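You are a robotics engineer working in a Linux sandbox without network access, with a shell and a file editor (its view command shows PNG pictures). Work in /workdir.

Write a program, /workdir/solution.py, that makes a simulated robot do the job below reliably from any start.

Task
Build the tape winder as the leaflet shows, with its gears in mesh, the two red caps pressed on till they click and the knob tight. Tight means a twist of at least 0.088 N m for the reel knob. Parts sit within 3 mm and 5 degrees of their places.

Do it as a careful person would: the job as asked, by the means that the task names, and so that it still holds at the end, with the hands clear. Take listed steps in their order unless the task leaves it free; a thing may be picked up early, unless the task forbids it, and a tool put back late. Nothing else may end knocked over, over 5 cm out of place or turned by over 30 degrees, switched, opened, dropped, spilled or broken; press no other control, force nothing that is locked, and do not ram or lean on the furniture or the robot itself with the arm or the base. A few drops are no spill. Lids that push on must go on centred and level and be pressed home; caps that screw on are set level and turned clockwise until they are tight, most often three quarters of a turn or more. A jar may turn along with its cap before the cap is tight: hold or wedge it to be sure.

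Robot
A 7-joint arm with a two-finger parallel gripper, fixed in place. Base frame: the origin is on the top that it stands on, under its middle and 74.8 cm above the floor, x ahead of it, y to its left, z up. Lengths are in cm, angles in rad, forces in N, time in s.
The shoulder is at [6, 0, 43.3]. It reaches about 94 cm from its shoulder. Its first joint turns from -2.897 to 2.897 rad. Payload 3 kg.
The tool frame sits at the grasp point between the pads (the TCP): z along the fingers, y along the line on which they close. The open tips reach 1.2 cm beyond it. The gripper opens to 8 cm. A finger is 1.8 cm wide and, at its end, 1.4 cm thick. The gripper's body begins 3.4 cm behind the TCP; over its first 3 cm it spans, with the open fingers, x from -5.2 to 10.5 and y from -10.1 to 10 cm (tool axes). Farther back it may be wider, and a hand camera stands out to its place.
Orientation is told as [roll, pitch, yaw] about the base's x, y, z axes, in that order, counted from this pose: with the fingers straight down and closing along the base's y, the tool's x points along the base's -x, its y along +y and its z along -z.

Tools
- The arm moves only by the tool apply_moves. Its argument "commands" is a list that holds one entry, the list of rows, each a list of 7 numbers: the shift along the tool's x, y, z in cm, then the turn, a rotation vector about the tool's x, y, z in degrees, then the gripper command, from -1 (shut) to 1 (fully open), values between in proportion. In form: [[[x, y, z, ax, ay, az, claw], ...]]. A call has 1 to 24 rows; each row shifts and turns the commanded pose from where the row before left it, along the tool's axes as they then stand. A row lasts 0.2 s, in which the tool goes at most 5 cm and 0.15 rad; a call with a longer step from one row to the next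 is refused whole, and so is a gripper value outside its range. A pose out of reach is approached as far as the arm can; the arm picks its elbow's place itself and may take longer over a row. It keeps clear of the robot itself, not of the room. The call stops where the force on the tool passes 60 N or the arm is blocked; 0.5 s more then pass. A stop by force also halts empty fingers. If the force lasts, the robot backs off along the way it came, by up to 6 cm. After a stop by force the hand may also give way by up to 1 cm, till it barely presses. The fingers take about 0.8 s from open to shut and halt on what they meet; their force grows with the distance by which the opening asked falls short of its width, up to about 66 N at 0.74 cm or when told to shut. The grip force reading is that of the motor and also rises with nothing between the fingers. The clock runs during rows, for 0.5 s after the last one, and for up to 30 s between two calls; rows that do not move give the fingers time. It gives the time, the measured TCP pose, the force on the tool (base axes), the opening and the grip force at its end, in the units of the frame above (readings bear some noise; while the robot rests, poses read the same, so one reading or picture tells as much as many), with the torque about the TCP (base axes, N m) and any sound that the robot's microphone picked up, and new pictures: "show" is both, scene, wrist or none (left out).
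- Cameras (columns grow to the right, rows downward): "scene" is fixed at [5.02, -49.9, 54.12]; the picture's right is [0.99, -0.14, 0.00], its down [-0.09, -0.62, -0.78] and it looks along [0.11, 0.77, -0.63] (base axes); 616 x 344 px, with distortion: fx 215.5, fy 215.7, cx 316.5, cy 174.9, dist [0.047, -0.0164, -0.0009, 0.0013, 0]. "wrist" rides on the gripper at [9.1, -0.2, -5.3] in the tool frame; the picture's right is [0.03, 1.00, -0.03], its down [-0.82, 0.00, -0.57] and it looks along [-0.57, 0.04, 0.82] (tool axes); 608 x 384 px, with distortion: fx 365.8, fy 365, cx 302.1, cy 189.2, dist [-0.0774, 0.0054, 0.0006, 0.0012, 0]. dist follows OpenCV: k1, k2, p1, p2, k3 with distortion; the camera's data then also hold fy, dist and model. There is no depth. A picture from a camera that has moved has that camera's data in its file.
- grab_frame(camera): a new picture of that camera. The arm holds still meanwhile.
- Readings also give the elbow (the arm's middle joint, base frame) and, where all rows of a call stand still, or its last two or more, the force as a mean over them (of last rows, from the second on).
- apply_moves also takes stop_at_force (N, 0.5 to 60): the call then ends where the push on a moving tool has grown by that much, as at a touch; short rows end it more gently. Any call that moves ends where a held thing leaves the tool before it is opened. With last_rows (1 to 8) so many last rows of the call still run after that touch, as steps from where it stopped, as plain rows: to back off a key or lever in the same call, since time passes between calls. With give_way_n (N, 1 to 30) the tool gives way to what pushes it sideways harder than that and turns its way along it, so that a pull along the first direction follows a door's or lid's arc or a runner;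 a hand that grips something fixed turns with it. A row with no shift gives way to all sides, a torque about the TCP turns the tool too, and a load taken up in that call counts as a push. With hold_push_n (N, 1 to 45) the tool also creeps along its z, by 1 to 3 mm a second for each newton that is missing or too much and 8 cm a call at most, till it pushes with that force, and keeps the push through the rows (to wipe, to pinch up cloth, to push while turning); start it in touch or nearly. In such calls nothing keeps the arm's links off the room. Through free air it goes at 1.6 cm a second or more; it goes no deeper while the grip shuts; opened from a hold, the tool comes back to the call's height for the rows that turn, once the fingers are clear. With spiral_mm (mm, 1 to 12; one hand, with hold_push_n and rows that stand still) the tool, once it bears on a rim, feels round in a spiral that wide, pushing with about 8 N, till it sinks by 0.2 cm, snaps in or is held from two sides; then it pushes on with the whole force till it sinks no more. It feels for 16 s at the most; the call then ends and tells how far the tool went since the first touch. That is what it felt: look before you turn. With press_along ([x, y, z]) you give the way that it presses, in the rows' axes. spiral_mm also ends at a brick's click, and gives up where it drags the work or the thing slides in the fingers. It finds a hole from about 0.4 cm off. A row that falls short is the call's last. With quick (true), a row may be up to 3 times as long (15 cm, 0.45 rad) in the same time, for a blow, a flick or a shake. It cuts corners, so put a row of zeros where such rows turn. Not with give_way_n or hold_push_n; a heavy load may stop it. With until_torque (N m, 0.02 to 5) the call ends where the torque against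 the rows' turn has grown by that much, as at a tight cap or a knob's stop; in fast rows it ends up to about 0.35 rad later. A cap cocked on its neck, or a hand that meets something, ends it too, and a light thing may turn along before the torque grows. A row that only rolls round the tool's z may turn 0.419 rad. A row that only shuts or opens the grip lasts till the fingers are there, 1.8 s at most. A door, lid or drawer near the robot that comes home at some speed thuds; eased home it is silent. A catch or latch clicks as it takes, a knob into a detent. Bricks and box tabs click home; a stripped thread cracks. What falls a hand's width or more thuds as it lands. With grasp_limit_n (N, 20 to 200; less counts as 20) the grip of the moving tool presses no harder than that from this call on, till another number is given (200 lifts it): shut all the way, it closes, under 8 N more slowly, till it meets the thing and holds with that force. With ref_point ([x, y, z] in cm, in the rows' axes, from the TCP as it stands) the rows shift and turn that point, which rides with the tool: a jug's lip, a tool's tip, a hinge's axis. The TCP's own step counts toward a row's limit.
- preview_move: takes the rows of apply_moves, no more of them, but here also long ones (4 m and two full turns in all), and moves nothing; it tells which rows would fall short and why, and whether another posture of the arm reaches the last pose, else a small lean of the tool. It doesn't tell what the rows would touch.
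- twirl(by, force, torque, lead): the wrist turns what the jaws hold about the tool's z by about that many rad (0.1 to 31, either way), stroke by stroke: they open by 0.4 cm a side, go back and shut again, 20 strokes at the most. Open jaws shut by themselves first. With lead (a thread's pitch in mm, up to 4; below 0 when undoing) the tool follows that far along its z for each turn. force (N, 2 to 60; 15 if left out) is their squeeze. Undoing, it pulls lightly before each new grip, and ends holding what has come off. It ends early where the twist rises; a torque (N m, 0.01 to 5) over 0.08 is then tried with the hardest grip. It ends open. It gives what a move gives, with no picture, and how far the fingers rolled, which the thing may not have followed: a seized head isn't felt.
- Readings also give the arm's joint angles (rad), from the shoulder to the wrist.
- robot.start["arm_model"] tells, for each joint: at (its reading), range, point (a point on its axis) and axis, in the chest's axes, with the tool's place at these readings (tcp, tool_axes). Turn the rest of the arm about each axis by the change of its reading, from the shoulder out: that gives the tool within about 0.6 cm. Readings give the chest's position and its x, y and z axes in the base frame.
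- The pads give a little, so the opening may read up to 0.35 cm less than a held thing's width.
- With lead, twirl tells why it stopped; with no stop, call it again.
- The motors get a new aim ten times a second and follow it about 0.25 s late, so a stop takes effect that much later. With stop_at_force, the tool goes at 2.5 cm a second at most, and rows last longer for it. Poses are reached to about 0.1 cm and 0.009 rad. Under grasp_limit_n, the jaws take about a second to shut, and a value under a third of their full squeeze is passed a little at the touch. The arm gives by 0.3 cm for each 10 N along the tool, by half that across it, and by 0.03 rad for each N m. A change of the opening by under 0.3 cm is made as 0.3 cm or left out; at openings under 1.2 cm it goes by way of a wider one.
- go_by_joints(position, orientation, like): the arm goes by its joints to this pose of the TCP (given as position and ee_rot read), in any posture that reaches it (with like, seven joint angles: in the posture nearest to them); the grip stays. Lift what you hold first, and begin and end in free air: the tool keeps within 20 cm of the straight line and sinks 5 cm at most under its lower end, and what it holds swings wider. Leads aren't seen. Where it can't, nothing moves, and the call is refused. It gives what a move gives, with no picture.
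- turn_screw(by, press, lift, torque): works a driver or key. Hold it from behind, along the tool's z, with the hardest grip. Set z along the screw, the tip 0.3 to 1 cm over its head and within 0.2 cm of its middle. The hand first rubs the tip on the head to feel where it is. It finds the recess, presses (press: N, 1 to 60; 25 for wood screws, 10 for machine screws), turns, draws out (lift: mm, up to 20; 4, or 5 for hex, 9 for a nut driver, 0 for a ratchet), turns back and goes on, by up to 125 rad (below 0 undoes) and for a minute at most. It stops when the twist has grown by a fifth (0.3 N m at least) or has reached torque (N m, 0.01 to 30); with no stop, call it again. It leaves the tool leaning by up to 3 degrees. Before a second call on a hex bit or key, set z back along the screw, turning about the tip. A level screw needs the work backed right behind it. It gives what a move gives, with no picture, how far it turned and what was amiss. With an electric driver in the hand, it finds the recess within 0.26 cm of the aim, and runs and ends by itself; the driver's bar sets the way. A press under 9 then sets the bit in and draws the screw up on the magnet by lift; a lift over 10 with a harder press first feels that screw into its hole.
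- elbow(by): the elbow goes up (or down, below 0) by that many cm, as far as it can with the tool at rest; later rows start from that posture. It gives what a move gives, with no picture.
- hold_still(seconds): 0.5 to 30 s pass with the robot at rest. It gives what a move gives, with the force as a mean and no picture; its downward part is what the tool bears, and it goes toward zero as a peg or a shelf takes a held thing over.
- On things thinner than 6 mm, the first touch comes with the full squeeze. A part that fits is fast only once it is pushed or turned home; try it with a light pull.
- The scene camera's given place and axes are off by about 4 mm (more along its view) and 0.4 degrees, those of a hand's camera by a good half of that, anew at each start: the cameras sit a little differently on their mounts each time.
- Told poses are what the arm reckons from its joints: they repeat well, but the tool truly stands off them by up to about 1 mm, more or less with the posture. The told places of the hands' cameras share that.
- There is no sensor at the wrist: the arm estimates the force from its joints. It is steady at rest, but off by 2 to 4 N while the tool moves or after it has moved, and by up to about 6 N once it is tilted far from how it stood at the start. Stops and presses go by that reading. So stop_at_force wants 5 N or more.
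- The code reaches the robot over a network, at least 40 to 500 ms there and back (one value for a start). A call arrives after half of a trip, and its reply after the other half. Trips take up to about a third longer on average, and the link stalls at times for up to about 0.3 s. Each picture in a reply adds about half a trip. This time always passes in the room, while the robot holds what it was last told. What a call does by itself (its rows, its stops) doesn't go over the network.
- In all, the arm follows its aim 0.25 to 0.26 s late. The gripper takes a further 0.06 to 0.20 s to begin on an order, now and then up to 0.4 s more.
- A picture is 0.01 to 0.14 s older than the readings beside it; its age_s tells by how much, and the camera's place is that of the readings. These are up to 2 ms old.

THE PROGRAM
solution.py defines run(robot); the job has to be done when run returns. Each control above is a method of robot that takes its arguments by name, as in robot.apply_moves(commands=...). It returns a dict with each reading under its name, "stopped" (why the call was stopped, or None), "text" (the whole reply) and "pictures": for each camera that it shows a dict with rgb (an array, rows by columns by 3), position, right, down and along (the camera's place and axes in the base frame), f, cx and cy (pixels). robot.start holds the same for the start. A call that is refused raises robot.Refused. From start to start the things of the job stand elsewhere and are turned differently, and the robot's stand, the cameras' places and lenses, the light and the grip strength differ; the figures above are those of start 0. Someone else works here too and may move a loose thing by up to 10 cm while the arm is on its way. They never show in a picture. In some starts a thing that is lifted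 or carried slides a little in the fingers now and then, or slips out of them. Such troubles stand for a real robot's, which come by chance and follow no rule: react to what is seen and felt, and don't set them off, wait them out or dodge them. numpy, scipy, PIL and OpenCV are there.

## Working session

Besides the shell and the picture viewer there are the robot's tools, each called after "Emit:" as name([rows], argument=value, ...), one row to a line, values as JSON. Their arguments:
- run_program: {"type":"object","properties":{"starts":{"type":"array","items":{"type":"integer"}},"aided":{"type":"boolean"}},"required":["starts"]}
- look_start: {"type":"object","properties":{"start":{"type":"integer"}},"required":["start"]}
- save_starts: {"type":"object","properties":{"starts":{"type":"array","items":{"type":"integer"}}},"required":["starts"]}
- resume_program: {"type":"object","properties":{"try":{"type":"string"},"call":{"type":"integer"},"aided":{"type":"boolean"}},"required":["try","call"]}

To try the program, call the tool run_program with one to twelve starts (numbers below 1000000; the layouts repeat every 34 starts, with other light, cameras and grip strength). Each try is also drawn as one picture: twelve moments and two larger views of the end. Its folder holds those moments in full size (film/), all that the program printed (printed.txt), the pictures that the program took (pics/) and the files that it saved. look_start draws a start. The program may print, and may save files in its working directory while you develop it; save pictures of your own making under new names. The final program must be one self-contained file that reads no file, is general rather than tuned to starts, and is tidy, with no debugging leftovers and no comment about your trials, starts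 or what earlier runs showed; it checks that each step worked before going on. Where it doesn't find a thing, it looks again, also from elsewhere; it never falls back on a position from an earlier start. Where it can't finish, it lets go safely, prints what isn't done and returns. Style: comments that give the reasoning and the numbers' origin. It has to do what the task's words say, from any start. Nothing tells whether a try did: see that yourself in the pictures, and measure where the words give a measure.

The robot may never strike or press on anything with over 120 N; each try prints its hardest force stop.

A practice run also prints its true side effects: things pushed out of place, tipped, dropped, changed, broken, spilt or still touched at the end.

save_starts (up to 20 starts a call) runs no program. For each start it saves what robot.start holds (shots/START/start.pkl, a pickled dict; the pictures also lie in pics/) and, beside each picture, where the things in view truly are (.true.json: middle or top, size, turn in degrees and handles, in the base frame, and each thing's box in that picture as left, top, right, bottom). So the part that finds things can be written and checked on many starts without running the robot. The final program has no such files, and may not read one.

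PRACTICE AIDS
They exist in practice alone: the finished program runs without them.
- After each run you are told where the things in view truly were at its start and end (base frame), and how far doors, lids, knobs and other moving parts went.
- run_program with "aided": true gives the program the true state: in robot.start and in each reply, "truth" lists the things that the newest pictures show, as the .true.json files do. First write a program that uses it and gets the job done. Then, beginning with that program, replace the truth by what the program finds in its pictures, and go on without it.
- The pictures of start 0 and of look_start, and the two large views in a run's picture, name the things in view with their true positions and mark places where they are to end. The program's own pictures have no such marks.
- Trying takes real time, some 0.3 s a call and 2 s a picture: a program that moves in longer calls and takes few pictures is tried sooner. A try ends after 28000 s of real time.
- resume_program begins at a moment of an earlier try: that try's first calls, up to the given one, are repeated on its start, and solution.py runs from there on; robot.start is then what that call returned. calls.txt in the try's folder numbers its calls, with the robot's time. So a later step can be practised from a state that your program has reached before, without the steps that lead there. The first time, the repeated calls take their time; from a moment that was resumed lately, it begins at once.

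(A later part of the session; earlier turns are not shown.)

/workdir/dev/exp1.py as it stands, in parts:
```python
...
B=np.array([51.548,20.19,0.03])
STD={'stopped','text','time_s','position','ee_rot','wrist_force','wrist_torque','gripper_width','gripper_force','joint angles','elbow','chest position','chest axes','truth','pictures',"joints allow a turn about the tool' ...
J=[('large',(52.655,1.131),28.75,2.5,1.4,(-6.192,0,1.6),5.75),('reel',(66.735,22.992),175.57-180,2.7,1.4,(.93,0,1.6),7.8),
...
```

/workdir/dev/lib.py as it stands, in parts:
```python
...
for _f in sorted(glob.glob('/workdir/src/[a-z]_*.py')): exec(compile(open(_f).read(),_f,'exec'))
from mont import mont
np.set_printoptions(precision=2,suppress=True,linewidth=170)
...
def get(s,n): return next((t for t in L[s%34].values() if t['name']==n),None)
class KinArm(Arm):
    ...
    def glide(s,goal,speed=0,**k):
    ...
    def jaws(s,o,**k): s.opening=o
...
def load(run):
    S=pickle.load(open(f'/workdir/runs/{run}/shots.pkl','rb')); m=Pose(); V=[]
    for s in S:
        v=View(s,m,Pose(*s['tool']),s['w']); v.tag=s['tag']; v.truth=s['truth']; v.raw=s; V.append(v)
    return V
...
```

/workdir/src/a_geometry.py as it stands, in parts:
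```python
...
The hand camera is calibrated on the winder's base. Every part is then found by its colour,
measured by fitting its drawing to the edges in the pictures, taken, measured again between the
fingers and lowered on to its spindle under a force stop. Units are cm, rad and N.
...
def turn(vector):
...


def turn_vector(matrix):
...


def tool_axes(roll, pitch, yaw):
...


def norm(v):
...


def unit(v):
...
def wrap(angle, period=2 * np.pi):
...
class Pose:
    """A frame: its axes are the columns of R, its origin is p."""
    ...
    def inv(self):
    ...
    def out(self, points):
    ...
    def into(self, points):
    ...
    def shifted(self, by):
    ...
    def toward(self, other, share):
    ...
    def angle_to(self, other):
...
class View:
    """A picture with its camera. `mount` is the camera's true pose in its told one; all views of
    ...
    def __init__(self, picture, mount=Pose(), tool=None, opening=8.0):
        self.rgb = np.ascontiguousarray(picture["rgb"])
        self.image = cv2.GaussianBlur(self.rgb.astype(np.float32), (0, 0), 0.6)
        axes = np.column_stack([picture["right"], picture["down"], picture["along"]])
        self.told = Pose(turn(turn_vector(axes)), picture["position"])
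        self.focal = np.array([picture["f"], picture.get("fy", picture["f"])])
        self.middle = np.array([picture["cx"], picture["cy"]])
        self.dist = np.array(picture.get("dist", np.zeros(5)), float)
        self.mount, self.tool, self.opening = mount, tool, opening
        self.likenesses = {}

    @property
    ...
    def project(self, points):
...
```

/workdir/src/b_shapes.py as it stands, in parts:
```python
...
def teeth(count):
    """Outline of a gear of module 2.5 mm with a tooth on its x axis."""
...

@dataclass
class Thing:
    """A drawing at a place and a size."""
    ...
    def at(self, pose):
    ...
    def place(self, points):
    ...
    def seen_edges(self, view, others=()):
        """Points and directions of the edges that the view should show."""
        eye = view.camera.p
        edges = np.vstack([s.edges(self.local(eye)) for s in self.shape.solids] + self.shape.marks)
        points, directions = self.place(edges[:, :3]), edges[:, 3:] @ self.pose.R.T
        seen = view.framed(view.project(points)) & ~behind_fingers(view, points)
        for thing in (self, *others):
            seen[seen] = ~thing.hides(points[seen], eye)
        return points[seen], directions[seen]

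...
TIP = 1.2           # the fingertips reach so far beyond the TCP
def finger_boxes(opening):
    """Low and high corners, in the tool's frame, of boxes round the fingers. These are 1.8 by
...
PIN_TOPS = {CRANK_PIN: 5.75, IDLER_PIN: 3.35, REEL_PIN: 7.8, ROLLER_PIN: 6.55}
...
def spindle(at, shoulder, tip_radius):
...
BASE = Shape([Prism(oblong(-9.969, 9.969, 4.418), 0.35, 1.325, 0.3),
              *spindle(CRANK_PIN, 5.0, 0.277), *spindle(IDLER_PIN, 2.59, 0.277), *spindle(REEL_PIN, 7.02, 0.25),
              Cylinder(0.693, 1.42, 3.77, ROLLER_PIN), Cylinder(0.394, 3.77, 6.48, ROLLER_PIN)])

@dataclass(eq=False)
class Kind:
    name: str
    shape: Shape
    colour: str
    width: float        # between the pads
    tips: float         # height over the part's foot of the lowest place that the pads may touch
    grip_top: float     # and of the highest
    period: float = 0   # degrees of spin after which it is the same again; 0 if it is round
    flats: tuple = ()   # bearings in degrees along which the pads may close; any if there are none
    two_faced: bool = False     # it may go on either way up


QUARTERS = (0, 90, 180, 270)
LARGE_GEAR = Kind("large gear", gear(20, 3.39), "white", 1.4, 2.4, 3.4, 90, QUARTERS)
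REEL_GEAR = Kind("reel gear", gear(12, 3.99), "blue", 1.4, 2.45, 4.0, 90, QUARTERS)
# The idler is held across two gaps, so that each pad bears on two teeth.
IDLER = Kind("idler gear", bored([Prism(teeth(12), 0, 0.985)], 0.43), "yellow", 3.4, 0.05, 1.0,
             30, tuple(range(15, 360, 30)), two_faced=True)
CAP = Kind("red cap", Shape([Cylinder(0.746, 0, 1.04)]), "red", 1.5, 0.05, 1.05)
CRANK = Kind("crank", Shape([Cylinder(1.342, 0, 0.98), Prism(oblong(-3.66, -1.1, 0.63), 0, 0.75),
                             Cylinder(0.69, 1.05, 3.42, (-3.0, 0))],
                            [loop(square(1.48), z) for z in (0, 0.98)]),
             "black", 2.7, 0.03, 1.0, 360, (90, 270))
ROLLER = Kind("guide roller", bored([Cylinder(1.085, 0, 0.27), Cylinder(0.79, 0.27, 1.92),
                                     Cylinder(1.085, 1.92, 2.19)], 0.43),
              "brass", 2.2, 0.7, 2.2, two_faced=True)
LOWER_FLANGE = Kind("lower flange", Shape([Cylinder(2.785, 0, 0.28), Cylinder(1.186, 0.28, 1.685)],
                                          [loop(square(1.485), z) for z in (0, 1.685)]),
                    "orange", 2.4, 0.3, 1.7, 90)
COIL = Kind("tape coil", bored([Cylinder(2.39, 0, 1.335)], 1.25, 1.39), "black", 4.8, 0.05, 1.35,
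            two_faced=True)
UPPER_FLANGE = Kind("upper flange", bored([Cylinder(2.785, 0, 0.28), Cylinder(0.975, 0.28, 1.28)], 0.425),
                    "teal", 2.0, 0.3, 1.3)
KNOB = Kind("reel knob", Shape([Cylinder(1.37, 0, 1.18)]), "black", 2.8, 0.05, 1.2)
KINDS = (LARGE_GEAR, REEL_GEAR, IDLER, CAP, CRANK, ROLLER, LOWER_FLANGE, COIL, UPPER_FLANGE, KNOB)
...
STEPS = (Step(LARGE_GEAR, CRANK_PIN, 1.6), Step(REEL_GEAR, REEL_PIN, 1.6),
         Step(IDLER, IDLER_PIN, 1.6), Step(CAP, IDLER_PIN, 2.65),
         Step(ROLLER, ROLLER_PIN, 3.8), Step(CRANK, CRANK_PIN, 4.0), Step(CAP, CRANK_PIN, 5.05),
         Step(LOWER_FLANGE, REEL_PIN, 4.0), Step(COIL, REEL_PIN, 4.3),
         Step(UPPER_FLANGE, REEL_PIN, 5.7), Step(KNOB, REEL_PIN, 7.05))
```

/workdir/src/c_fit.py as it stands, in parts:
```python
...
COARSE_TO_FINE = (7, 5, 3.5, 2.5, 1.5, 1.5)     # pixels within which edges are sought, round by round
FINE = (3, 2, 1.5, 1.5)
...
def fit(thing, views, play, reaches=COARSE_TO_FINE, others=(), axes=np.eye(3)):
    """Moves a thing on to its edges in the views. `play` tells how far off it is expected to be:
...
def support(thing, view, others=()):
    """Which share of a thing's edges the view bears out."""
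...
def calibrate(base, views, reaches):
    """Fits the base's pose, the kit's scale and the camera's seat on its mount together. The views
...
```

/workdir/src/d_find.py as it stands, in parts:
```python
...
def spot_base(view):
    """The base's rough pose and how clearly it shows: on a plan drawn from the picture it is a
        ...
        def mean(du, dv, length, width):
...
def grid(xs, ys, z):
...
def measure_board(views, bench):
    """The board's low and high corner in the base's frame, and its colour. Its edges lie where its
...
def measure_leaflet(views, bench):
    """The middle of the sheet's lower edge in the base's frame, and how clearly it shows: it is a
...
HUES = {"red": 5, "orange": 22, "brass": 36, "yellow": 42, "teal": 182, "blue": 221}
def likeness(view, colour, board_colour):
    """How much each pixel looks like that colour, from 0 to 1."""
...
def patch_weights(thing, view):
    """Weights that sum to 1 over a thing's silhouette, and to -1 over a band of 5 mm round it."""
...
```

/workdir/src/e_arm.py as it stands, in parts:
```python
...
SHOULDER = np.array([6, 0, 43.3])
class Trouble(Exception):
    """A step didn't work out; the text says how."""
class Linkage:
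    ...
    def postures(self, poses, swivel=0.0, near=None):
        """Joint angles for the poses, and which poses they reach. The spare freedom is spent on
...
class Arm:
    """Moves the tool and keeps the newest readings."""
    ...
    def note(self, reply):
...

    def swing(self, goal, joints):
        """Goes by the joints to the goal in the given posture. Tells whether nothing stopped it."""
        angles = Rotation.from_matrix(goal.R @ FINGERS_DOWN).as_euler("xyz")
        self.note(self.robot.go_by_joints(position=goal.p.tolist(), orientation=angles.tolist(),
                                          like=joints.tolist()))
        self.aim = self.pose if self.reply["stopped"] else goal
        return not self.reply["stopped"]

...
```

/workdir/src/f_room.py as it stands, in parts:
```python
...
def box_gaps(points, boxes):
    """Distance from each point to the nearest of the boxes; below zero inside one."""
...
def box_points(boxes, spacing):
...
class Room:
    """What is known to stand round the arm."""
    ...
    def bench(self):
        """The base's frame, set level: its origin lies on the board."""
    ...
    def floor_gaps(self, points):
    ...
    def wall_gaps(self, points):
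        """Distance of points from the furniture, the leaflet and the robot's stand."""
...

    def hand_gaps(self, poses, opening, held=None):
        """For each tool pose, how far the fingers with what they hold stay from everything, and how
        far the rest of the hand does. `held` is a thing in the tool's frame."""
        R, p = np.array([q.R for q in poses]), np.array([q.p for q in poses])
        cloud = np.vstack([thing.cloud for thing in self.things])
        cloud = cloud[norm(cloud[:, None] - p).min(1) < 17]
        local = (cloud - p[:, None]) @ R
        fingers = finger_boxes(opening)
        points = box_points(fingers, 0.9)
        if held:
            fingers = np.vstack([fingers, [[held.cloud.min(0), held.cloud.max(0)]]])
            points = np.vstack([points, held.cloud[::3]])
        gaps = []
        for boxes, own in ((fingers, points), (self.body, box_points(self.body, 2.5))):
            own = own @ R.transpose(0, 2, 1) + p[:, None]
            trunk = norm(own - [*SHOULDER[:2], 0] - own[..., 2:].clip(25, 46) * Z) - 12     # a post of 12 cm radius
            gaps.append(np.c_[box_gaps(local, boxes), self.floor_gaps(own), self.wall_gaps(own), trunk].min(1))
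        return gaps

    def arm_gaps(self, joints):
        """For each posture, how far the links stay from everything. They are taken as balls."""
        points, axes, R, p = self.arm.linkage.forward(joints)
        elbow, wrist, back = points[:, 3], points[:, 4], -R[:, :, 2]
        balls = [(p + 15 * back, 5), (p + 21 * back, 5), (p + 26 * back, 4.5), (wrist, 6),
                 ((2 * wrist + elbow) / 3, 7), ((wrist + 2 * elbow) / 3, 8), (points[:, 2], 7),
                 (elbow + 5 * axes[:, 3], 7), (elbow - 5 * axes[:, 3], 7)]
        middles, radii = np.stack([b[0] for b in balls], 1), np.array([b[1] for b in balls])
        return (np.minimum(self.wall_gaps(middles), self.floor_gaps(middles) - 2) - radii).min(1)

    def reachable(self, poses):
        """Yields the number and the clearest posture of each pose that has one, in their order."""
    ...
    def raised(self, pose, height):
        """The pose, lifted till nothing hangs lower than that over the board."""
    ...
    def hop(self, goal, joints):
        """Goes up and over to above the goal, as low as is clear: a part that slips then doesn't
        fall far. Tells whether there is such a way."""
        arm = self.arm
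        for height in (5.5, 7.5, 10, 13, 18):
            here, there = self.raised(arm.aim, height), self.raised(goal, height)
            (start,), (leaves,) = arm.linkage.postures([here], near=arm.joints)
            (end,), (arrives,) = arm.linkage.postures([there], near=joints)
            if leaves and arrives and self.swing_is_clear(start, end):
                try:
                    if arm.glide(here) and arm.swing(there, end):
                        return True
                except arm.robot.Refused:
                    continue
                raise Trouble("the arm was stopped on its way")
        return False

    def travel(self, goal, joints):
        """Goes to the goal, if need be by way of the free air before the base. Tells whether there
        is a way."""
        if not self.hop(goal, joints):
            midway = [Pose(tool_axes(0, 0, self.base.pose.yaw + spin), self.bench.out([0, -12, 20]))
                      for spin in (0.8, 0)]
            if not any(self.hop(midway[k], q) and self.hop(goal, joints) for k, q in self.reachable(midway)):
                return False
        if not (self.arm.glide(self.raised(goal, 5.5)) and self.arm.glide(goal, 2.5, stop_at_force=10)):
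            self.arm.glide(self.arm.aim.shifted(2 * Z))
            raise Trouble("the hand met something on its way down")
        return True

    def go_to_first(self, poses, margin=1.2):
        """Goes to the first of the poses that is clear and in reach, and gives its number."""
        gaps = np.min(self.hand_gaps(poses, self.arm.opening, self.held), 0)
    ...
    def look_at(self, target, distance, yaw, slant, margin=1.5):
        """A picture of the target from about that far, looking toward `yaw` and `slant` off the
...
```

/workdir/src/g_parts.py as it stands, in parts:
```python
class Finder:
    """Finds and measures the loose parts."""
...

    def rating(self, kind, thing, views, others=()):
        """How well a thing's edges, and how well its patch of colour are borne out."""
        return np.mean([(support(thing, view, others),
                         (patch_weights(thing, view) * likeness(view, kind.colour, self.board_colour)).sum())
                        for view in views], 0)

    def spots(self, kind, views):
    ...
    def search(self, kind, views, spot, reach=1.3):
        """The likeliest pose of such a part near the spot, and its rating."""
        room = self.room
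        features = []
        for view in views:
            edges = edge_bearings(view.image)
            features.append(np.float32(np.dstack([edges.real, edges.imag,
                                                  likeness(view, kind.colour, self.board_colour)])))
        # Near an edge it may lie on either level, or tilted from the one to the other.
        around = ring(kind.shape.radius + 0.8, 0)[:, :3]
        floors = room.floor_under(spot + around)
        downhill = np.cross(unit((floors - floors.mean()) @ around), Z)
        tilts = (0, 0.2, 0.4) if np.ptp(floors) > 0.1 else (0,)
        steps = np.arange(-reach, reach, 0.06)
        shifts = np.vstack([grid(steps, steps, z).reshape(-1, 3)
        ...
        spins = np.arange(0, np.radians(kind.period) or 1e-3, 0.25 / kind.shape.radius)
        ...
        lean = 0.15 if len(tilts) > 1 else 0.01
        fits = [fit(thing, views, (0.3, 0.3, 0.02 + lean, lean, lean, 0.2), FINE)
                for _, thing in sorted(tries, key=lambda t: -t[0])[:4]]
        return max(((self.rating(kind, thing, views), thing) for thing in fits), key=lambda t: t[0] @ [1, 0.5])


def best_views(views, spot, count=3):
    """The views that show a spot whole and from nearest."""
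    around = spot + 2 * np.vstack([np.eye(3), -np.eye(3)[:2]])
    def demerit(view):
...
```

```bash
cd /workdir && python3 - <<'E'
p='src/b_shapes.py'; s=open(p).read()
s=s.replace('''    tips: float         # height over the part's foot of the lowest place that the pads may touch
    grip_top: float     # and of the highest
''','''    tips: float         # height of the fingertips over its foot: 2 mm clear of what is under them
''')
for a,b in (('1.4, 2.4, 3.4,','1.4, 2.55,'),('1.4, 2.45, 4.0,','1.4, 2.6,'),('3.4, 0.05, 1.0,','3.4, 0.18,'),('1.5, 0.05, 1.05)','1.5, 0.18)'),('2.7, 0.03, 1.0,','2.7, 0.18,'),
            ('2.2, 0.7, 2.2,','2.2, 0.18,'),('2.4, 0.3, 1.7,','2.4, 0.45,'),('4.8, 0.05, 1.35,','4.8, 0.22,'),('2.0, 0.3, 1.3)','2.0, 0.45)'),('2.8, 0.05, 1.2)','2.8, 0.2)')):
    assert a in s; s=s.replace(a,b)
open(p,'w').write(s)

p='src/f_room.py'; s=open(p).read()
i=s.index('    def hand_gaps'); j=s.index('    def arm_gaps')
s=s[:i]+'''    def hand_gaps(self, poses, opening, held=None, target=None):
        """For each tool pose: how far the fingers and what they hold stay from all things but their
        target, how far from the floors, and how far the rest of the hand stays from anything."""
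        R, p = np.array([q.R for q in poses]), np.array([q.p for q in poses])

        def gaps(boxes, points, things):
            cloud = np.vstack([thing.cloud for thing in things])
            cloud = cloud[norm(cloud[:, None] - p).min(1) < norm(points).max() + 2]
            points = points @ R.transpose(0, 2, 1) + p[:, None]
            return (np.c_[box_gaps((cloud - p[:, None]) @ R, boxes), self.wall_gaps(points)].min(1),
                    self.floor_gaps(points).min(1))

        fingers = finger_boxes(opening)
        points, body = box_points(fingers, 0.6), box_points(self.body, 2.5)
        if held:
            fingers = np.vstack([fingers, [[held.cloud.min(0), held.cloud.max(0)]]])
            points = np.vstack([points, held.cloud[::3]])
        # Round the shoulder the arm itself is a post of 12 cm radius.
        around = body @ R.transpose(0, 2, 1) + p[:, None] - SHOULDER
        trunk = norm(around - around[..., 2:].clip(-18, 3) * Z).min(1) - 12
        return np.array([*gaps(fingers, points, [thing for thing in self.things if thing is not target]),
                         np.min([*gaps(self.body, body, self.things), trunk], 0)])

'''+s[j:]
s=s.replace('''                try:
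                    if arm.glide(here) and arm.swing(there, end):
''','''                short = abs(end - start).max() < 0.3        # then the straight line is the same way
                try:
                    if arm.glide(here) and (arm.glide(there) if short else arm.swing(there, end)):
''')
s=s.replace('''        """Goes to the goal, if need be by way of the free air before the base. Tells whether there
        is a way."""
        if not self.hop(goal, joints):
            midway = [Pose(tool_axes(0, 0, self.base.pose.yaw + spin), self.bench.out([0, -12, 20]))
                      for spin in (0.8, 0)]
            if not any(self.hop(midway[k], q) and self.hop(goal, joints) for k, q in self.reachable(midway)):
                return False
        if not (self.arm.glide(self.raised(goal, 5.5)) and self.arm.glide(goal, 2.5, stop_at_force=10)):
            self.arm.glide(self.arm.aim.shifted(2 * Z))
''','''        """Goes to the goal, if need be by way of the free air before the base. Tells whether there
        is a way. For a goal near by the arm keeps its posture, and with it its small errors."""
        arm = self.arm
        kept, (reached,) = arm.linkage.postures([goal], near=arm.joints)
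        if reached and abs(kept - arm.joints).max() < 0.4 and self.arm_gaps(kept)[0] > 1:
            joints = kept[0]
        if not self.hop(goal, joints):
            midway = [Pose(tool_axes(0, 0, self.base.pose.yaw + spin), self.bench.out([0, -12, 20]))
                      for spin in (0.8, 0)]
            if not any(self.hop(midway[k], q) and self.hop(goal, joints) for k, q in self.reachable(midway)):
                return False
        if not (arm.glide(self.raised(goal, 5.5)) and arm.glide(goal, 2.5, stop_at_force=10)):
            arm.glide(arm.aim.shifted(2 * Z))
''')
open(p,'w').write(s)

p='src/e_arm.py'; s=open(p).read()
s=s.replace('''    def swing(self''','''    def ease(self, goal, speed, **options):
        """Glides to the goal and makes up for the arm's sag. Part of what it now stands off its aim
        is chance friction, so only 70% of that is taken to last."""
        sag = Pose().toward(self.pose.inv() @ self.aim, 0.7)
        return self.glide(goal @ sag, speed, **options)

    def swing(self''')
open(p,'w').write(s)

p='src/g_parts.py'; s=open(p).read()
s=s.replace('''        """How well a thing's edges, and how well its patch of colour are borne out."""
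        return np.mean([(support(thing, view, others),
                         (patch_weights(thing, view) * likeness(view, kind.colour, self.board_colour)).sum())
                        for view in views], 0)
''','''        """How well a thing is borne out: the share of its edges that show, or nothing if its colour
        doesn't. Black and white stand out less, what with gleams, shadows and the pale bench."""
        patch = np.mean([(patch_weights(thing, view) * likeness(view, kind.colour, self.board_colour)).sum()
                         for view in views])
        return np.mean([support(thing, view) for view in views]) * (patch > (0.5 if kind.colour in HUES else 0.1))
''').replace("def rating(self, kind, thing, views, others=())","def rating(self, kind, thing, views)").replace("key=lambda t: t[0] @ [1, 0.5])","key=lambda t: t[0])")
s=s.replace("(0.3, 0.3, 0.02 + lean, lean, lean, 0.2)","(0.3, 0.3, 0.05 + lean, lean, lean, 0.2)")
s=s.replace('''

def best_views''','''
    def take_stock(self, views):
        """Lists all the parts that lie about."""
        room = self.room
        room.loose = []
        for kind in KINDS:
            wanted = sum(step.kind is kind and step not in room.mounted for step in STEPS)
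            taken = np.vstack([thing.cloud for thing in room.things])[:, :2]
            spots = [spot for spot in self.spots(kind, views) if norm(taken - spot[:2]).min() > 0.7] if wanted else []
            found = [self.search(kind, best_views(views, spot), spot) for spot in spots[:wanted + 4]]
            chosen = []
            for rating, thing in sorted(found, key=lambda t: -t[0]):
                if rating > CONVINCING and all(norm(thing.middle - other.middle) > 1 for other in chosen):
                    chosen.append(thing)
                    log("  stock", kind.name, rating, thing.middle, np.degrees(thing.pose.tilt))  #DBG
            room.loose += [(kind, thing) for thing in chosen[:wanted]]


def best_views''',1)
s='''# Of a part's edges 45 to 80% show in a picture; a drawing laid on something else gets up to 30%.
CONVINCING = 0.36


'''+s
open(p,'w').write(s)
E
cat > src/h_job.py <<'E'
# ---------------------------------------------------------------------------------------------
# The job
# ---------------------------------------------------------------------------------------------

TOUCH = 7           # N; the force reading is off by up to 4 N while the arm moves
GRIP = 40           # N; ample for these light, solid parts
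OVERVIEW = ((0, 2), (-17, 2), (-17, -12), (2, -12), (21, -12), (21, 2))     # in the base's frame


@dataclass
class Grasp:
    tool: Pose
    width: float
    lean: float         # of the fingers against the part's axis
    opening: float = 0


def grasps(kind, part):
    """Tool poses that take a part by its grip, the fingers along its axis or leaning."""
    found = []
    for bearing in np.radians(kind.flats) if kind.flats else np.radians(range(0, 360, 15)) - part.pose.yaw:
        for lean in (0, 0.2, -0.2, 0.4, -0.35, 0.6, 0.8):
            height = kind.tips * part.scale + TIP * np.cos(lean) + 0.9 * abs(np.sin(lean))
            found.append(Grasp(part.pose @ Pose(tool_axes(0, lean, bearing - np.pi / 2), Z * height),
                               kind.width * part.scale, lean))
    return found


class Builder:
    def __init__(self, robot):
        self.robot, self.arm = robot, Arm(robot)
        self.room = self.finder = None
        self.surveys = 0

    # Getting to know the bench

    def find_base(self):
        arm = self.arm
        _, pose = spot_base(View(self.robot.start["pictures"]["scene"]))
        room = self.room = Room(arm, Thing(BASE, pose, 1.0))
        _, back, height = room.bench.into(arm.pose.p)
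        if back > 0:        # out from between the leaflet and the shelves
            arm.glide(Pose(arm.aim.R, room.bench.out([0, -2, height])))
        views = self.overview()
        for spin, slant in ((150, 0.5), (90, 0.8), (60, 0.2), (0, 0.6), (-20, 0.1), (-80, 0.5)):
            views.append(room.look_at(room.bench.out(3 * Z), 21, pose.yaw + np.radians(spin), slant, 2))
        room.base = calibrate(room.base, views, (24, 20, 16, 13, 10, 8) + COARSE_TO_FINE)
        log("base", room.base.pose.p, np.degrees(room.base.pose.yaw), room.base.scale, np.array([support(room.base, v) for v in views]))  #DBG
        room.board, board_colour = measure_board(views, room.bench)
        clarity, leaflet = measure_leaflet(views, room.bench)
        if clarity > 0.15:
            room.leaflet, room.leaflet_width = leaflet, 51.0
        log("leaflet", clarity, leaflet.p)  #DBG
        self.finder = Finder(room, board_colour)
        self.finder.take_stock(views)

    def overview(self):
        """Pictures of the whole bench, from somewhat other places each time."""
        room = self.room
        swung, farther = ((0, 0), (-0.7, 3), (0.5, 6))[self.surveys % 3]
        self.surveys += 1
        self.arm.jaws(8)
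        return [room.look_at(room.bench.out([u, v, 0]), 30 + farther, room.bench.yaw + np.pi / 2 + swung, 0.35, 3)
                for u, v in OVERVIEW]

    def side_look(self):
        """A picture from about above the fingers' place. The hand is only shifted, not turned: what
        is measured from such a pair of pictures holds for the camera wherever that truly sits."""
        here, room = self.arm.aim, self.room
        ahead = unit(np.cross(here.R[:, 1], Z))
        room.go_to_first([here.shifted(x * ahead + y * np.cross(Z, ahead) + rise * Z)
                          for x, y in ((6, 0), (4, 4), (4, -4), (0, 5), (0, -5), (-4, 0)) for rise in (0, 2, 4, 6)])
        return self.arm.look()

    # Taking a part

    def choose_grasp(self, step, part, liked):
        """The clear grasp that is most like the tool axes `liked`, and the arm's posture for it. One
        from which the part can go straight on to its spindle comes first."""
        room, options = self.room, grasps(step.kind, part)
        poses, ranked = [grasp.tool for grasp in options], []
        for spare in (1.4, 0.6):
            opening = options[0].width + spare
            for grasp, (fingers, floor, body) in zip(options, room.hand_gaps(poses, opening, target=part).T):
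                if fingers > 0.1 and floor > 0.05 and body > 0.4:
                    cost = (20 * abs(grasp.lean) + grasp.tool.angle_to(Pose(liked)) - spare
                            - 3 * min(fingers, 0.6) - 2 * min(body, 1.6))
                    ranked.append((cost, Grasp(grasp.tool, grasp.width, grasp.lean, opening)))
        ranked = [grasp for _, grasp in sorted(ranked, key=lambda t: t[0])]
        for k, joints in room.reachable([grasp.tool for grasp in ranked]):
            return ranked[k], joints
        raise Trouble("the fingers can't get at it")

    def approach(self, step):
        """Goes over the step's part and measures it. Gives the part, a grasp and its posture."""
        arm, room, kind = self.arm, self.room, step.kind
        if all(known is not kind for known, _ in room.loose):
            self.finder.take_stock(self.overview())
        numbers = [k for k, (known, _) in enumerate(room.loose) if known is kind]
        if not numbers:
            raise Trouble("it is nowhere to be seen")
        number = min(numbers, key=lambda k: norm(room.loose[k][1].middle - room.base.middle))
        part = room.loose[number][1]
        outward = part.middle - SHOULDER
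        grasp, joints = self.choose_grasp(step, part, tool_axes(0, 0, np.arctan2(outward[1], outward[0]) + 0.3))
        for _ in range(3):
            arm.jaws(grasp.opening)
            if not room.travel(room.raised(grasp.tool, 5.5), joints):
                raise Trouble("there is no free way to it")
            views = [arm.look(), self.side_look()]
            rating, found = self.finder.search(kind, views, part.middle)
            log("  close", rating, found.middle, found.middle - part.middle, np.degrees(found.pose.tilt), "lean", grasp.lean); show(views, [found])  #DBG
            if rating < CONVINCING:
                del room.loose[number]
                raise Trouble("it no longer lies where it was seen")
            part = found
            room.loose[number] = kind, part
            grasp, joints = self.choose_grasp(step, part, arm.aim.R)
            if grasp.tool.angle_to(arm.aim) < 0.3:
                break
        return part, grasp, joints

    def take(self, step):
        """Picks the step's part up and gives the grasp."""
        arm, room = self.arm, self.room
        part, grasp, joints = self.approach(step)
        closing = grasp.tool.R[:, 1]
        up = unit(Z - closing * closing[2])      # the way in runs along the pads
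        arm.jaws(grasp.opening)
        above = grasp.tool.shifted(up * (part.cloud[:, 2].max() + TIP + 1.0 - grasp.tool.p[2]))
        if not (room.travel(above, joints) and arm.ease(grasp.tool.shifted(0.5 * up), 2, stop_at_force=TOUCH)):
            room.loose = [entry for entry in room.loose if entry[1] is not part]
            raise Trouble("the fingers didn't get down round it")
        if not arm.ease(grasp.tool, 1, stop_at_force=TOUCH):
            arm.glide(arm.aim.shifted(0.1 * up))
        arm.jaws(0, grasp_limit_n=GRIP)
        room.loose = [entry for entry in room.loose if entry[1] is not part]
        log("  grip", grasp.tool.into(arm.pose.p), arm.opening - grasp.width, arm.reply["wrist_force"])  #DBG
        if abs(arm.opening + 0.1 - grasp.width) > 0.35:
            raise Trouble("the fingers didn't close on it")
        held = arm.pose.inv() @ part.pose
        room.held = part.at(held.shifted(-Y * held.p[1]))       # the pads centre it
        return grasp

    def put_down(self):
        """Stands the held part on a free spot of the board, where it is easy to take."""
        arm, room = self.arm, self.room
        spots = room.bench.out(grid(np.arange(-24, 25, 2), np.arange(-14, 4, 2), 0)).reshape(-1, 3)
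        cloud = np.vstack([thing.cloud for thing in room.things])
        free = norm((spots[:, None] - cloud)[..., :2]).min(1) * (room.floor_gaps(spots + Z) > 0.9)
        merit = (np.minimum(free, 7) - 0.03 * norm(spots - arm.pose.p)
                 - 0.3 * np.maximum(abs(norm((spots - SHOULDER)[:, :2]) - 50) - 14, 0))
        level = turn(np.cross(room.held.pose.R[:, 2], -Z))
        poses = [Pose(turn(Z * yaw), spot + Z) @ room.held.pose.inv()
                 for spot in spots[np.argsort(-merit)[:4]] for yaw in np.radians(range(0, 360, 20))]
        room.go_to_first(sorted(poses, key=arm.aim.angle_to), 0.5)
        arm.glide(arm.aim.shifted(-1.15 * Z), 0.7, stop_at_force=TOUCH)
        return self.let_go()

    def let_go(self):
        """Opens the fingers a little and lifts them off. Gives the part as it was left."""
        arm, room = self.arm, self.room
        part = room.held and room.held.at(arm.pose @ room.held.pose)
        arm.jaws(arm.opening + 0.9)
        room.held = None
        arm.glide(room.raised(arm.aim.shifted(2.5 * Z), 5.5), 6)
        return part

    # Putting it on

    def seat(self, step, base):
        """Where the step's part is to be. Keyed parts and the idler go by how the gears stand."""
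        spin = 0.0
        gears = [wrap(self.room.mounted[gear].pose.yaw - base.pose.yaw, np.pi / 2)
                 for gear in STEPS[:2] if gear in self.room.mounted]
        if step.kind is IDLER:
            # A gap has to face each neighbour's tooth, and turns against it by the ratio of their teeth.
            spin = (np.pi - np.angle(np.exp(20j * gears[0]) + np.exp(12j * gears[1]))) / 12
        elif step.kind in (CRANK, LOWER_FLANGE):
            spin = gears[step.kind is LOWER_FLANGE]
        return Pose(turn(Z * (base.pose.yaw + spin)), base.place([*step.pin, step.seat]))

    def go_over(self, step):
        """Carries the part over its spindle. Gives by how much it is spun against its seat, which a
        part that looks the same again may be."""
        arm, room, kind = self.arm, self.room, step.kind
        seat, grip = self.seat(step, room.base), room.held.pose.inv()
        spins = np.radians(np.arange(0, 360, kind.period or 15))
        if not kind.period:
            spins = spins - np.arctan2(-grip.R[0, 1], grip.R[1, 1])
        # Across the row of spindles the hand has the most room.
        liked = Pose(tool_axes(0, 0, room.base.pose.yaw + 0.05))
        spins = sorted((Pose(turn(Z * spin)) for spin in spins), key=lambda spin: liked.angle_to(seat @ spin @ grip))
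        gaps = room.hand_gaps([seat @ spin @ grip for spin in spins], arm.opening + 0.9)
        log("  mount gaps", gaps[:, 0])  #DBG
        spins = [spin for spin, (fingers, _, body) in zip(spins, gaps.T) if fingers > -0.1 and body > -0.3]
        rise = (PIN_TOPS[step.pin] - step.seat) * room.base.scale + 1.2
        for k, joints in room.reachable([seat @ spin @ grip for spin in spins]):
            if room.travel((seat @ spins[k] @ grip).shifted(rise * Z), joints):
                return spins[k]
        raise Trouble("it can't be brought to its spindle as it is held")

    def measure_held(self, view):
        """Finds how the part now sits between the fingers."""
        room = self.room
        expected = room.held.at(view.tool @ room.held.pose)
        part = fit(expected, [view], (0.05, 0.1, 0.05, 0.005, 0.03, 0.05), (9,) + COARSE_TO_FINE, axes=view.tool.R)
        log("  held", support(part, view), (part.middle - expected.middle) @ view.tool.R, np.degrees(turn_vector(part.pose.R @ expected.pose.R.T) @ view.tool.R), view.opening)  #DBG
        room.held = part.at(view.tool.inv() @ part.pose)

    def measure_base(self, views):
        """The base as the camera sees it with the hand turned as it is; also brings up to date how
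        the gears stand."""
        room = self.room
        base = fit(room.base, views, (0.1, 0.1, 0.1, 0.002, 0.002, 0.004), (5,) + FINE, room.mounted.values())
        log("  base", base.pose.p - room.base.pose.p, np.degrees(turn_vector(base.pose.R @ room.base.pose.R.T)), [round(support(base, v, room.mounted.values()), 2) for v in views])  #DBG
        for step in STEPS[:2]:
            if step in room.mounted:
                others = [base] + [thing for other, thing in room.mounted.items() if other is not step]
                gear = room.mounted[step]
                gear = gear.at(Pose(gear.pose.R, base.place([*step.pin, step.seat])))
                room.mounted[step] = fit(gear, views, (0.03, 0.03, 0.03, 0.005, 0.005, 0.1), others=others)
                log("  gear", np.degrees(wrap(room.mounted[step].pose.yaw - base.pose.yaw, np.pi / 2)), [round(support(room.mounted[step], v, others), 2) for v in views])  #DBG
        return base

    def lower(self, step, goal):
        """Lowers the held part till its foot is at the goal. Where it catches on the way, it is
        lifted a little and tried again beside that place or turned a little."""
        arm, room = self.arm, self.room
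        grip = room.held.pose.inv()
        # Caps stop on their snap bead, and the knob on the start of its thread.
        short = {CAP: 0.3, KNOB: 0.62}.get(step.kind, 0.12) * room.base.scale
        tip = (PIN_TOPS[step.pin] - step.seat) * room.base.scale

        def offset():
            return arm.pose.out(room.held.pose.p) - goal.p

        for rise in (0.6, 0.2, 0.45, 0.2, 0.45, 0.2):
            arm.ease((goal @ grip).shifted(Z * (tip + rise)), 2, stop_at_force=TOUCH)
            log("  over", offset() - Z * tip)  #DBG
            if rise < 0.3 and norm(offset()[:2]) < 0.035:
                break
        tries = [(0, 0, 0)] + [(0.045 * np.sqrt(k), 2.4 * k, 0.04 * (-1) ** k * ((k + 1) // 2 % 4)) for k in range(1, 15)]
        for radius, bearing, spin in tries:
            beside = goal @ Pose(turn(Z * spin * bool(step.kind.period)), turn(Z * bearing) @ X * radius) @ grip
            if radius:
                arm.glide(beside.shifted(Z * (offset()[2] + 0.25)), 1)
            free = arm.ease(beside.shifted(-0.2 * Z), 0.75, stop_at_force=TOUCH)
            log("  down", free, offset(), arm.reply["wrist_force"], arm.opening)  #DBG
            if offset()[2] < short:
                return
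        raise Trouble("it doesn't go down on its spindle")

    def press_cap(self, step, goal):
        """Presses on the cap with the shut fingertips till it clicks."""
        arm = self.arm
        top = goal.p + Z * (CAP.shape.height * self.room.base.scale + TIP)
        arm.jaws(0)
        arm.ease(Pose(arm.aim.R, top + 0.8 * Z), 3)
        arm.ease(Pose(arm.aim.R, top - 0.3 * Z), 0.75, stop_at_force=TOUCH)
        # The arm yields 3 mm for each 10 N, and a push fit takes 42 N at the most.
        for _ in range(9):
            log("  press", arm.pose.p - top, arm.reply["wrist_force"], arm.sounds.split())  #DBG
            if "snap" in arm.sounds or abs(arm.reply["wrist_force"][2]) > 49:
                break
            arm.glide(arm.aim.shifted(-0.2 * Z), 0.5)
        arm.glide(Pose(arm.aim.R, top + 2 * Z), 4)
        if "snap" not in arm.sounds:
            raise Trouble("it didn't click")

    def tighten(self, goal):
        arm = self.arm
        for _ in range(8):
            arm.note(self.robot.twirl(by=12.6, force=20, torque=0.12, lead=1.0))
            arm.aim = arm.pose
            log("  twirl", arm.pose.out(self.room.held.pose.p) - goal.p, arm.reply["text"])  #DBG
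            if arm.reply["stopped"]:
                return

    def check(self, step, goal):
        """Sees that the part sits on its seat, and notes it as mounted."""
        room = self.room
        view, others = self.arm.look(), [room.base, *room.mounted.values()]
        part = fit(Thing(step.kind.shape, goal, room.base.scale), [view], (0.02, 0.02, 0.3, 0.05, 0.05, 0.05),
                   others=others)
        log("  check", support(part, view, others), part.pose.p - goal.p, np.degrees(part.pose.tilt)); show([view], [part], others)  #DBG
        room.mounted[step] = part

    def mount(self, step):
        arm, room = self.arm, self.room
        while self.take(step).lean:
            room.loose.append((step.kind, self.put_down()))
        spin = self.go_over(step)
        above, posture = arm.aim, arm.joints
        views = [self.side_look()]
        room.travel(above, posture)
        views.append(arm.look())
        self.measure_held(views[1])
        for view in views:
            view.held = room.held.at(view.tool @ room.held.pose)
        base = self.measure_base(views)
        show(views[:1], [base], room.mounted.values()); show(views[1:], [base, views[1].held], room.mounted.values())  #DBG
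        goal = self.seat(step, base) @ spin
        arm.sounds = ""
        self.lower(step, goal)
        if step.kind is KNOB:
            self.tighten(goal)
        self.let_go()
        if step.kind is CAP:
            self.press_cap(step, goal)
        self.check(step, goal)

    def build(self):
        self.find_base()
        for step in STEPS:
            for _ in range(3):
                log(step.kind.name)  #DBG
                try:
                    self.mount(step)
                    break
                except Trouble as trouble:
                    print(f"{step.kind.name}: {trouble}")
                    if self.room.held:
                        return
                    self.let_go()
            else:
                return


def run(robot):
    Builder(robot).build()
E
python3 - <<'E'
p='/workdir/src/a_geometry.py'; s=open(p).read()
s=s.replace("        self.likenesses = {}\n","        self.held = None        # the thing between the fingers, which hides what is behind it\n        self.likenesses = {}\n")
open(p,'w').write(s)
p='/workdir/src/b_shapes.py'; s=open(p).read()
s=s.replace("for thing in (self, *others):","for thing in filter(None, (self, view.held, *others)):").replace("@dataclass\nclass Thing","@dataclass(eq=False)\nclass Thing")
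open(p,'w').write(s)
E
cat > dev/debug.py <<'E'


import pickle, time
SHOTS=[]; TILES=[]; CALLS=[0]; LOG=open('log.txt','w')
np.set_printoptions(precision=2,suppress=True,linewidth=200)
def log(*a):
    print('[%d]'%CALLS[0],*['%.3f'%x if isinstance(x,(float,np.floating)) else np.array(x) if isinstance(x,list) else x for x in a],file=LOG,flush=True)
def show(views,things,others=()):
    for v in views:
        im=v.rgb.copy()
        for t in things:
            for x,y in v.project(t.seen_edges(v,[o for o in others if o is not t])[0]): im[int(round(y)),int(round(x))]=(255,0,255)
        cv2.putText(im,'%d #%d'%(CALLS[0],getattr(v,'number',-1)),(5,20),0,.6,(255,255,0),2)
        cv2.imwrite('o%03d.png'%len(TILES),im[...,::-1]); TILES.append(1)
class Spy:
    def __init__(s,r): s.r=r; s.start=r.start; s.Refused=r.Refused
    def __getattr__(s,n):
        def f(**k):
            try: o=getattr(s.r,n)(**k)
            except s.Refused as e: log('REFUSED',n,e); raise
            CALLS[0]+=1; s.last=o
            if o.get('heard') or (o.get('stopped') and 'stop_at_force' not in k) or 'out of reach' in o['text'] or (o.get('stopped') and 'grown' not in o['stopped'] and 'touch' not in o['stopped']): log('   !',n,o.get('heard'),o.get('stopped'),'out of reach' in o['text'])
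            return o
        return f
_look=Arm.look
def look(self):
    v=_look(self); o=self.robot.last; v.number=len(SHOTS)
    SHOTS.append(dict(o['pictures']['wrist'],tool=(self.pose.R,self.pose.p),w=self.opening,truth=o.get('truth'),tag=CALLS[0]))
    return v
Arm.look=look
_run=run
def run(robot):
    t=time.time()
    try: _run(Spy(robot))
    finally:
        for s in SHOTS: s['rgb']=cv2.imencode('.png',s['rgb'])[1]
        pickle.dump(SHOTS,open('shots.pkl','wb')); log('real',time.time()-t,'cpu',time.process_time())
E
sed -i "s/        v=View(s,m/        if s['rgb'].ndim<3: s['rgb']=cv2.imdecode(s['rgb'],1)\n        v=View(s,m/; s/^from mont import mont/from mont import mont\ndef log(*a): print(*a)\ndef show(*a): pass/" dev/lib.py
dev/build.sh dev/debug.py; df -h /workdir | tail -1
```

```text
1416 solution.py
/dev/vda        252G  1.8G   80G   3% /
```

Emit:
run_program(starts=[0,6], aided=true)

```text
start 0: the program ran to its end; ended at 476 s after 327 calls; force stops 0; side effects: winder idler cap is still touched; picture: runs/012_start0/film.png
truly, at the start (base frame, cm): large gear middle [52.7, 1.1, 1.7], turned 29.0 degrees; idler gear middle [41.0, -0.2, 0.5], turned 166.0 degrees; reel gear middle [66.7, 23.0, 2.0], turned 175.0 degrees; crank middle [35.4, 18.3, 1.8], turned 95.0 degrees; lower flange middle [69.5, 11.0, 0.9], turned 170.0 degrees; label tape coil middle [82.2, 20.6, 0.7], turned -39.0 degrees; upper flange middle [76.9, 32.1, 0.7], turned -170.0 degrees; guide roller middle [77.5, 11.8, 1.1], turned -137.0 degrees; spindle cap middle [48.9, 5.9, 0.6], turned -152.0 degrees; reel knob middle [53.7, 13.5, 0.7], turned 65.0 degrees
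truly, at the end (base frame, cm): large gear middle [45.8, 18.7, 3.2], turned 14.0 degrees; idler gear middle [49.6, 19.7, 2.1], turned 149.0 degrees; reel gear middle [52.5, 20.4, 3.5], turned -166.0 degrees; crank middle [44.6, 18.4, 5.6], turned 14.0 degrees; lower flange middle [69.5, 11.0, 0.9], turned 170.0 degrees; label tape coil middle [82.2, 20.6, 0.7], turned -39.0 degrees; upper flange middle [76.9, 32.1, 0.7], turned -170.0 degrees; guide roller middle [59.0, 20.5, 4.7], turned -154.0 degrees; spindle cap middle [22.8, 14.7, 18.7], turned -165.0 degrees; reel knob middle [53.7, 13.5, 0.7], turned 65.0 degrees; winder base middle [51.6, 20.2, 3.8], turned 14.0 degrees; work board middle [52.8, 15.5, -0.4], turned 14.0 degrees; leaflet middle [50.7, 44.2, 12.2], turned 14.0 degrees
red cap: the hand can't get there

start 6: the program ran to its end; ended at 266 s after 163 calls; force stops 0; side effects: winder idler is still touched; picture: runs/012_start6/film.png
truly, at the start (base frame, cm): large gear middle [37.2, 17.5, 2.4], turned -179.0 degrees; idler gear middle [38.1, 1.4, 1.1], turned 78.0 degrees; reel gear middle [68.8, 11.9, 2.7], turned 21.0 degrees; crank middle [30.6, 7.9, 2.5], turned 179.0 degrees; lower flange middle [84.0, 26.0, 1.3], turned 93.0 degrees; label tape coil middle [51.7, -3.2, 1.3], turned 7.0 degrees; upper flange middle [76.3, -0.2, 1.2], turned 54.0 degrees; guide roller middle [67.7, -4.7, 0.9], turned -149.0 degrees; spindle cap middle [25.8, 18.1, 1.2], turned 130.0 degrees; spindle cap middle [50.9, 2.4, 1.2], turned -100.0 degrees; reel knob middle [48.9, 6.1, 1.3], turned 49.0 degrees; leaflet middle [59.2, 43.5, 12.5], turned -10.0 degrees; winder base middle [53.8, 15.1, 4.7], turned 1.0 degrees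; work board middle [53.9, 10.4, 0.1], turned 1.0 degrees
truly, at the end (base frame, cm): large gear middle [47.1, 14.9, 4.1], turned 92.0 degrees; idler gear middle [51.5, 15.1, 3.9], turned 83.0 degrees; reel gear middle [54.8, 15.1, 4.4], turned 4.0 degrees; crank middle [30.6, 7.9, 2.5], turned 179.0 degrees; lower flange middle [84.0, 26.0, 1.3], turned 94.0 degrees; label tape coil middle [51.7, -3.2, 1.3], turned 7.0 degrees; upper flange middle [76.3, -0.2, 1.2], turned 54.0 degrees; guide roller middle [67.7, -4.7, 0.9], turned -149.0 degrees; spindle cap middle [25.8, 18.1, 1.2], turned 130.0 degrees; spindle cap middle [50.9, 2.4, 1.2], turned -100.0 degrees; reel knob middle [48.9, 6.1, 1.3], turned 49.0 degrees; winder base middle [53.8, 15.1, 4.7], turned 1.0 degrees; work board middle [53.9, 10.4, 0.1], turned 1.0 degrees; leaflet middle [59.2, 43.5, 12.5], turned -10.0 degrees
large gear: it no longer lies where it was seen
idler gear: it doesn't go down on its spindle
```

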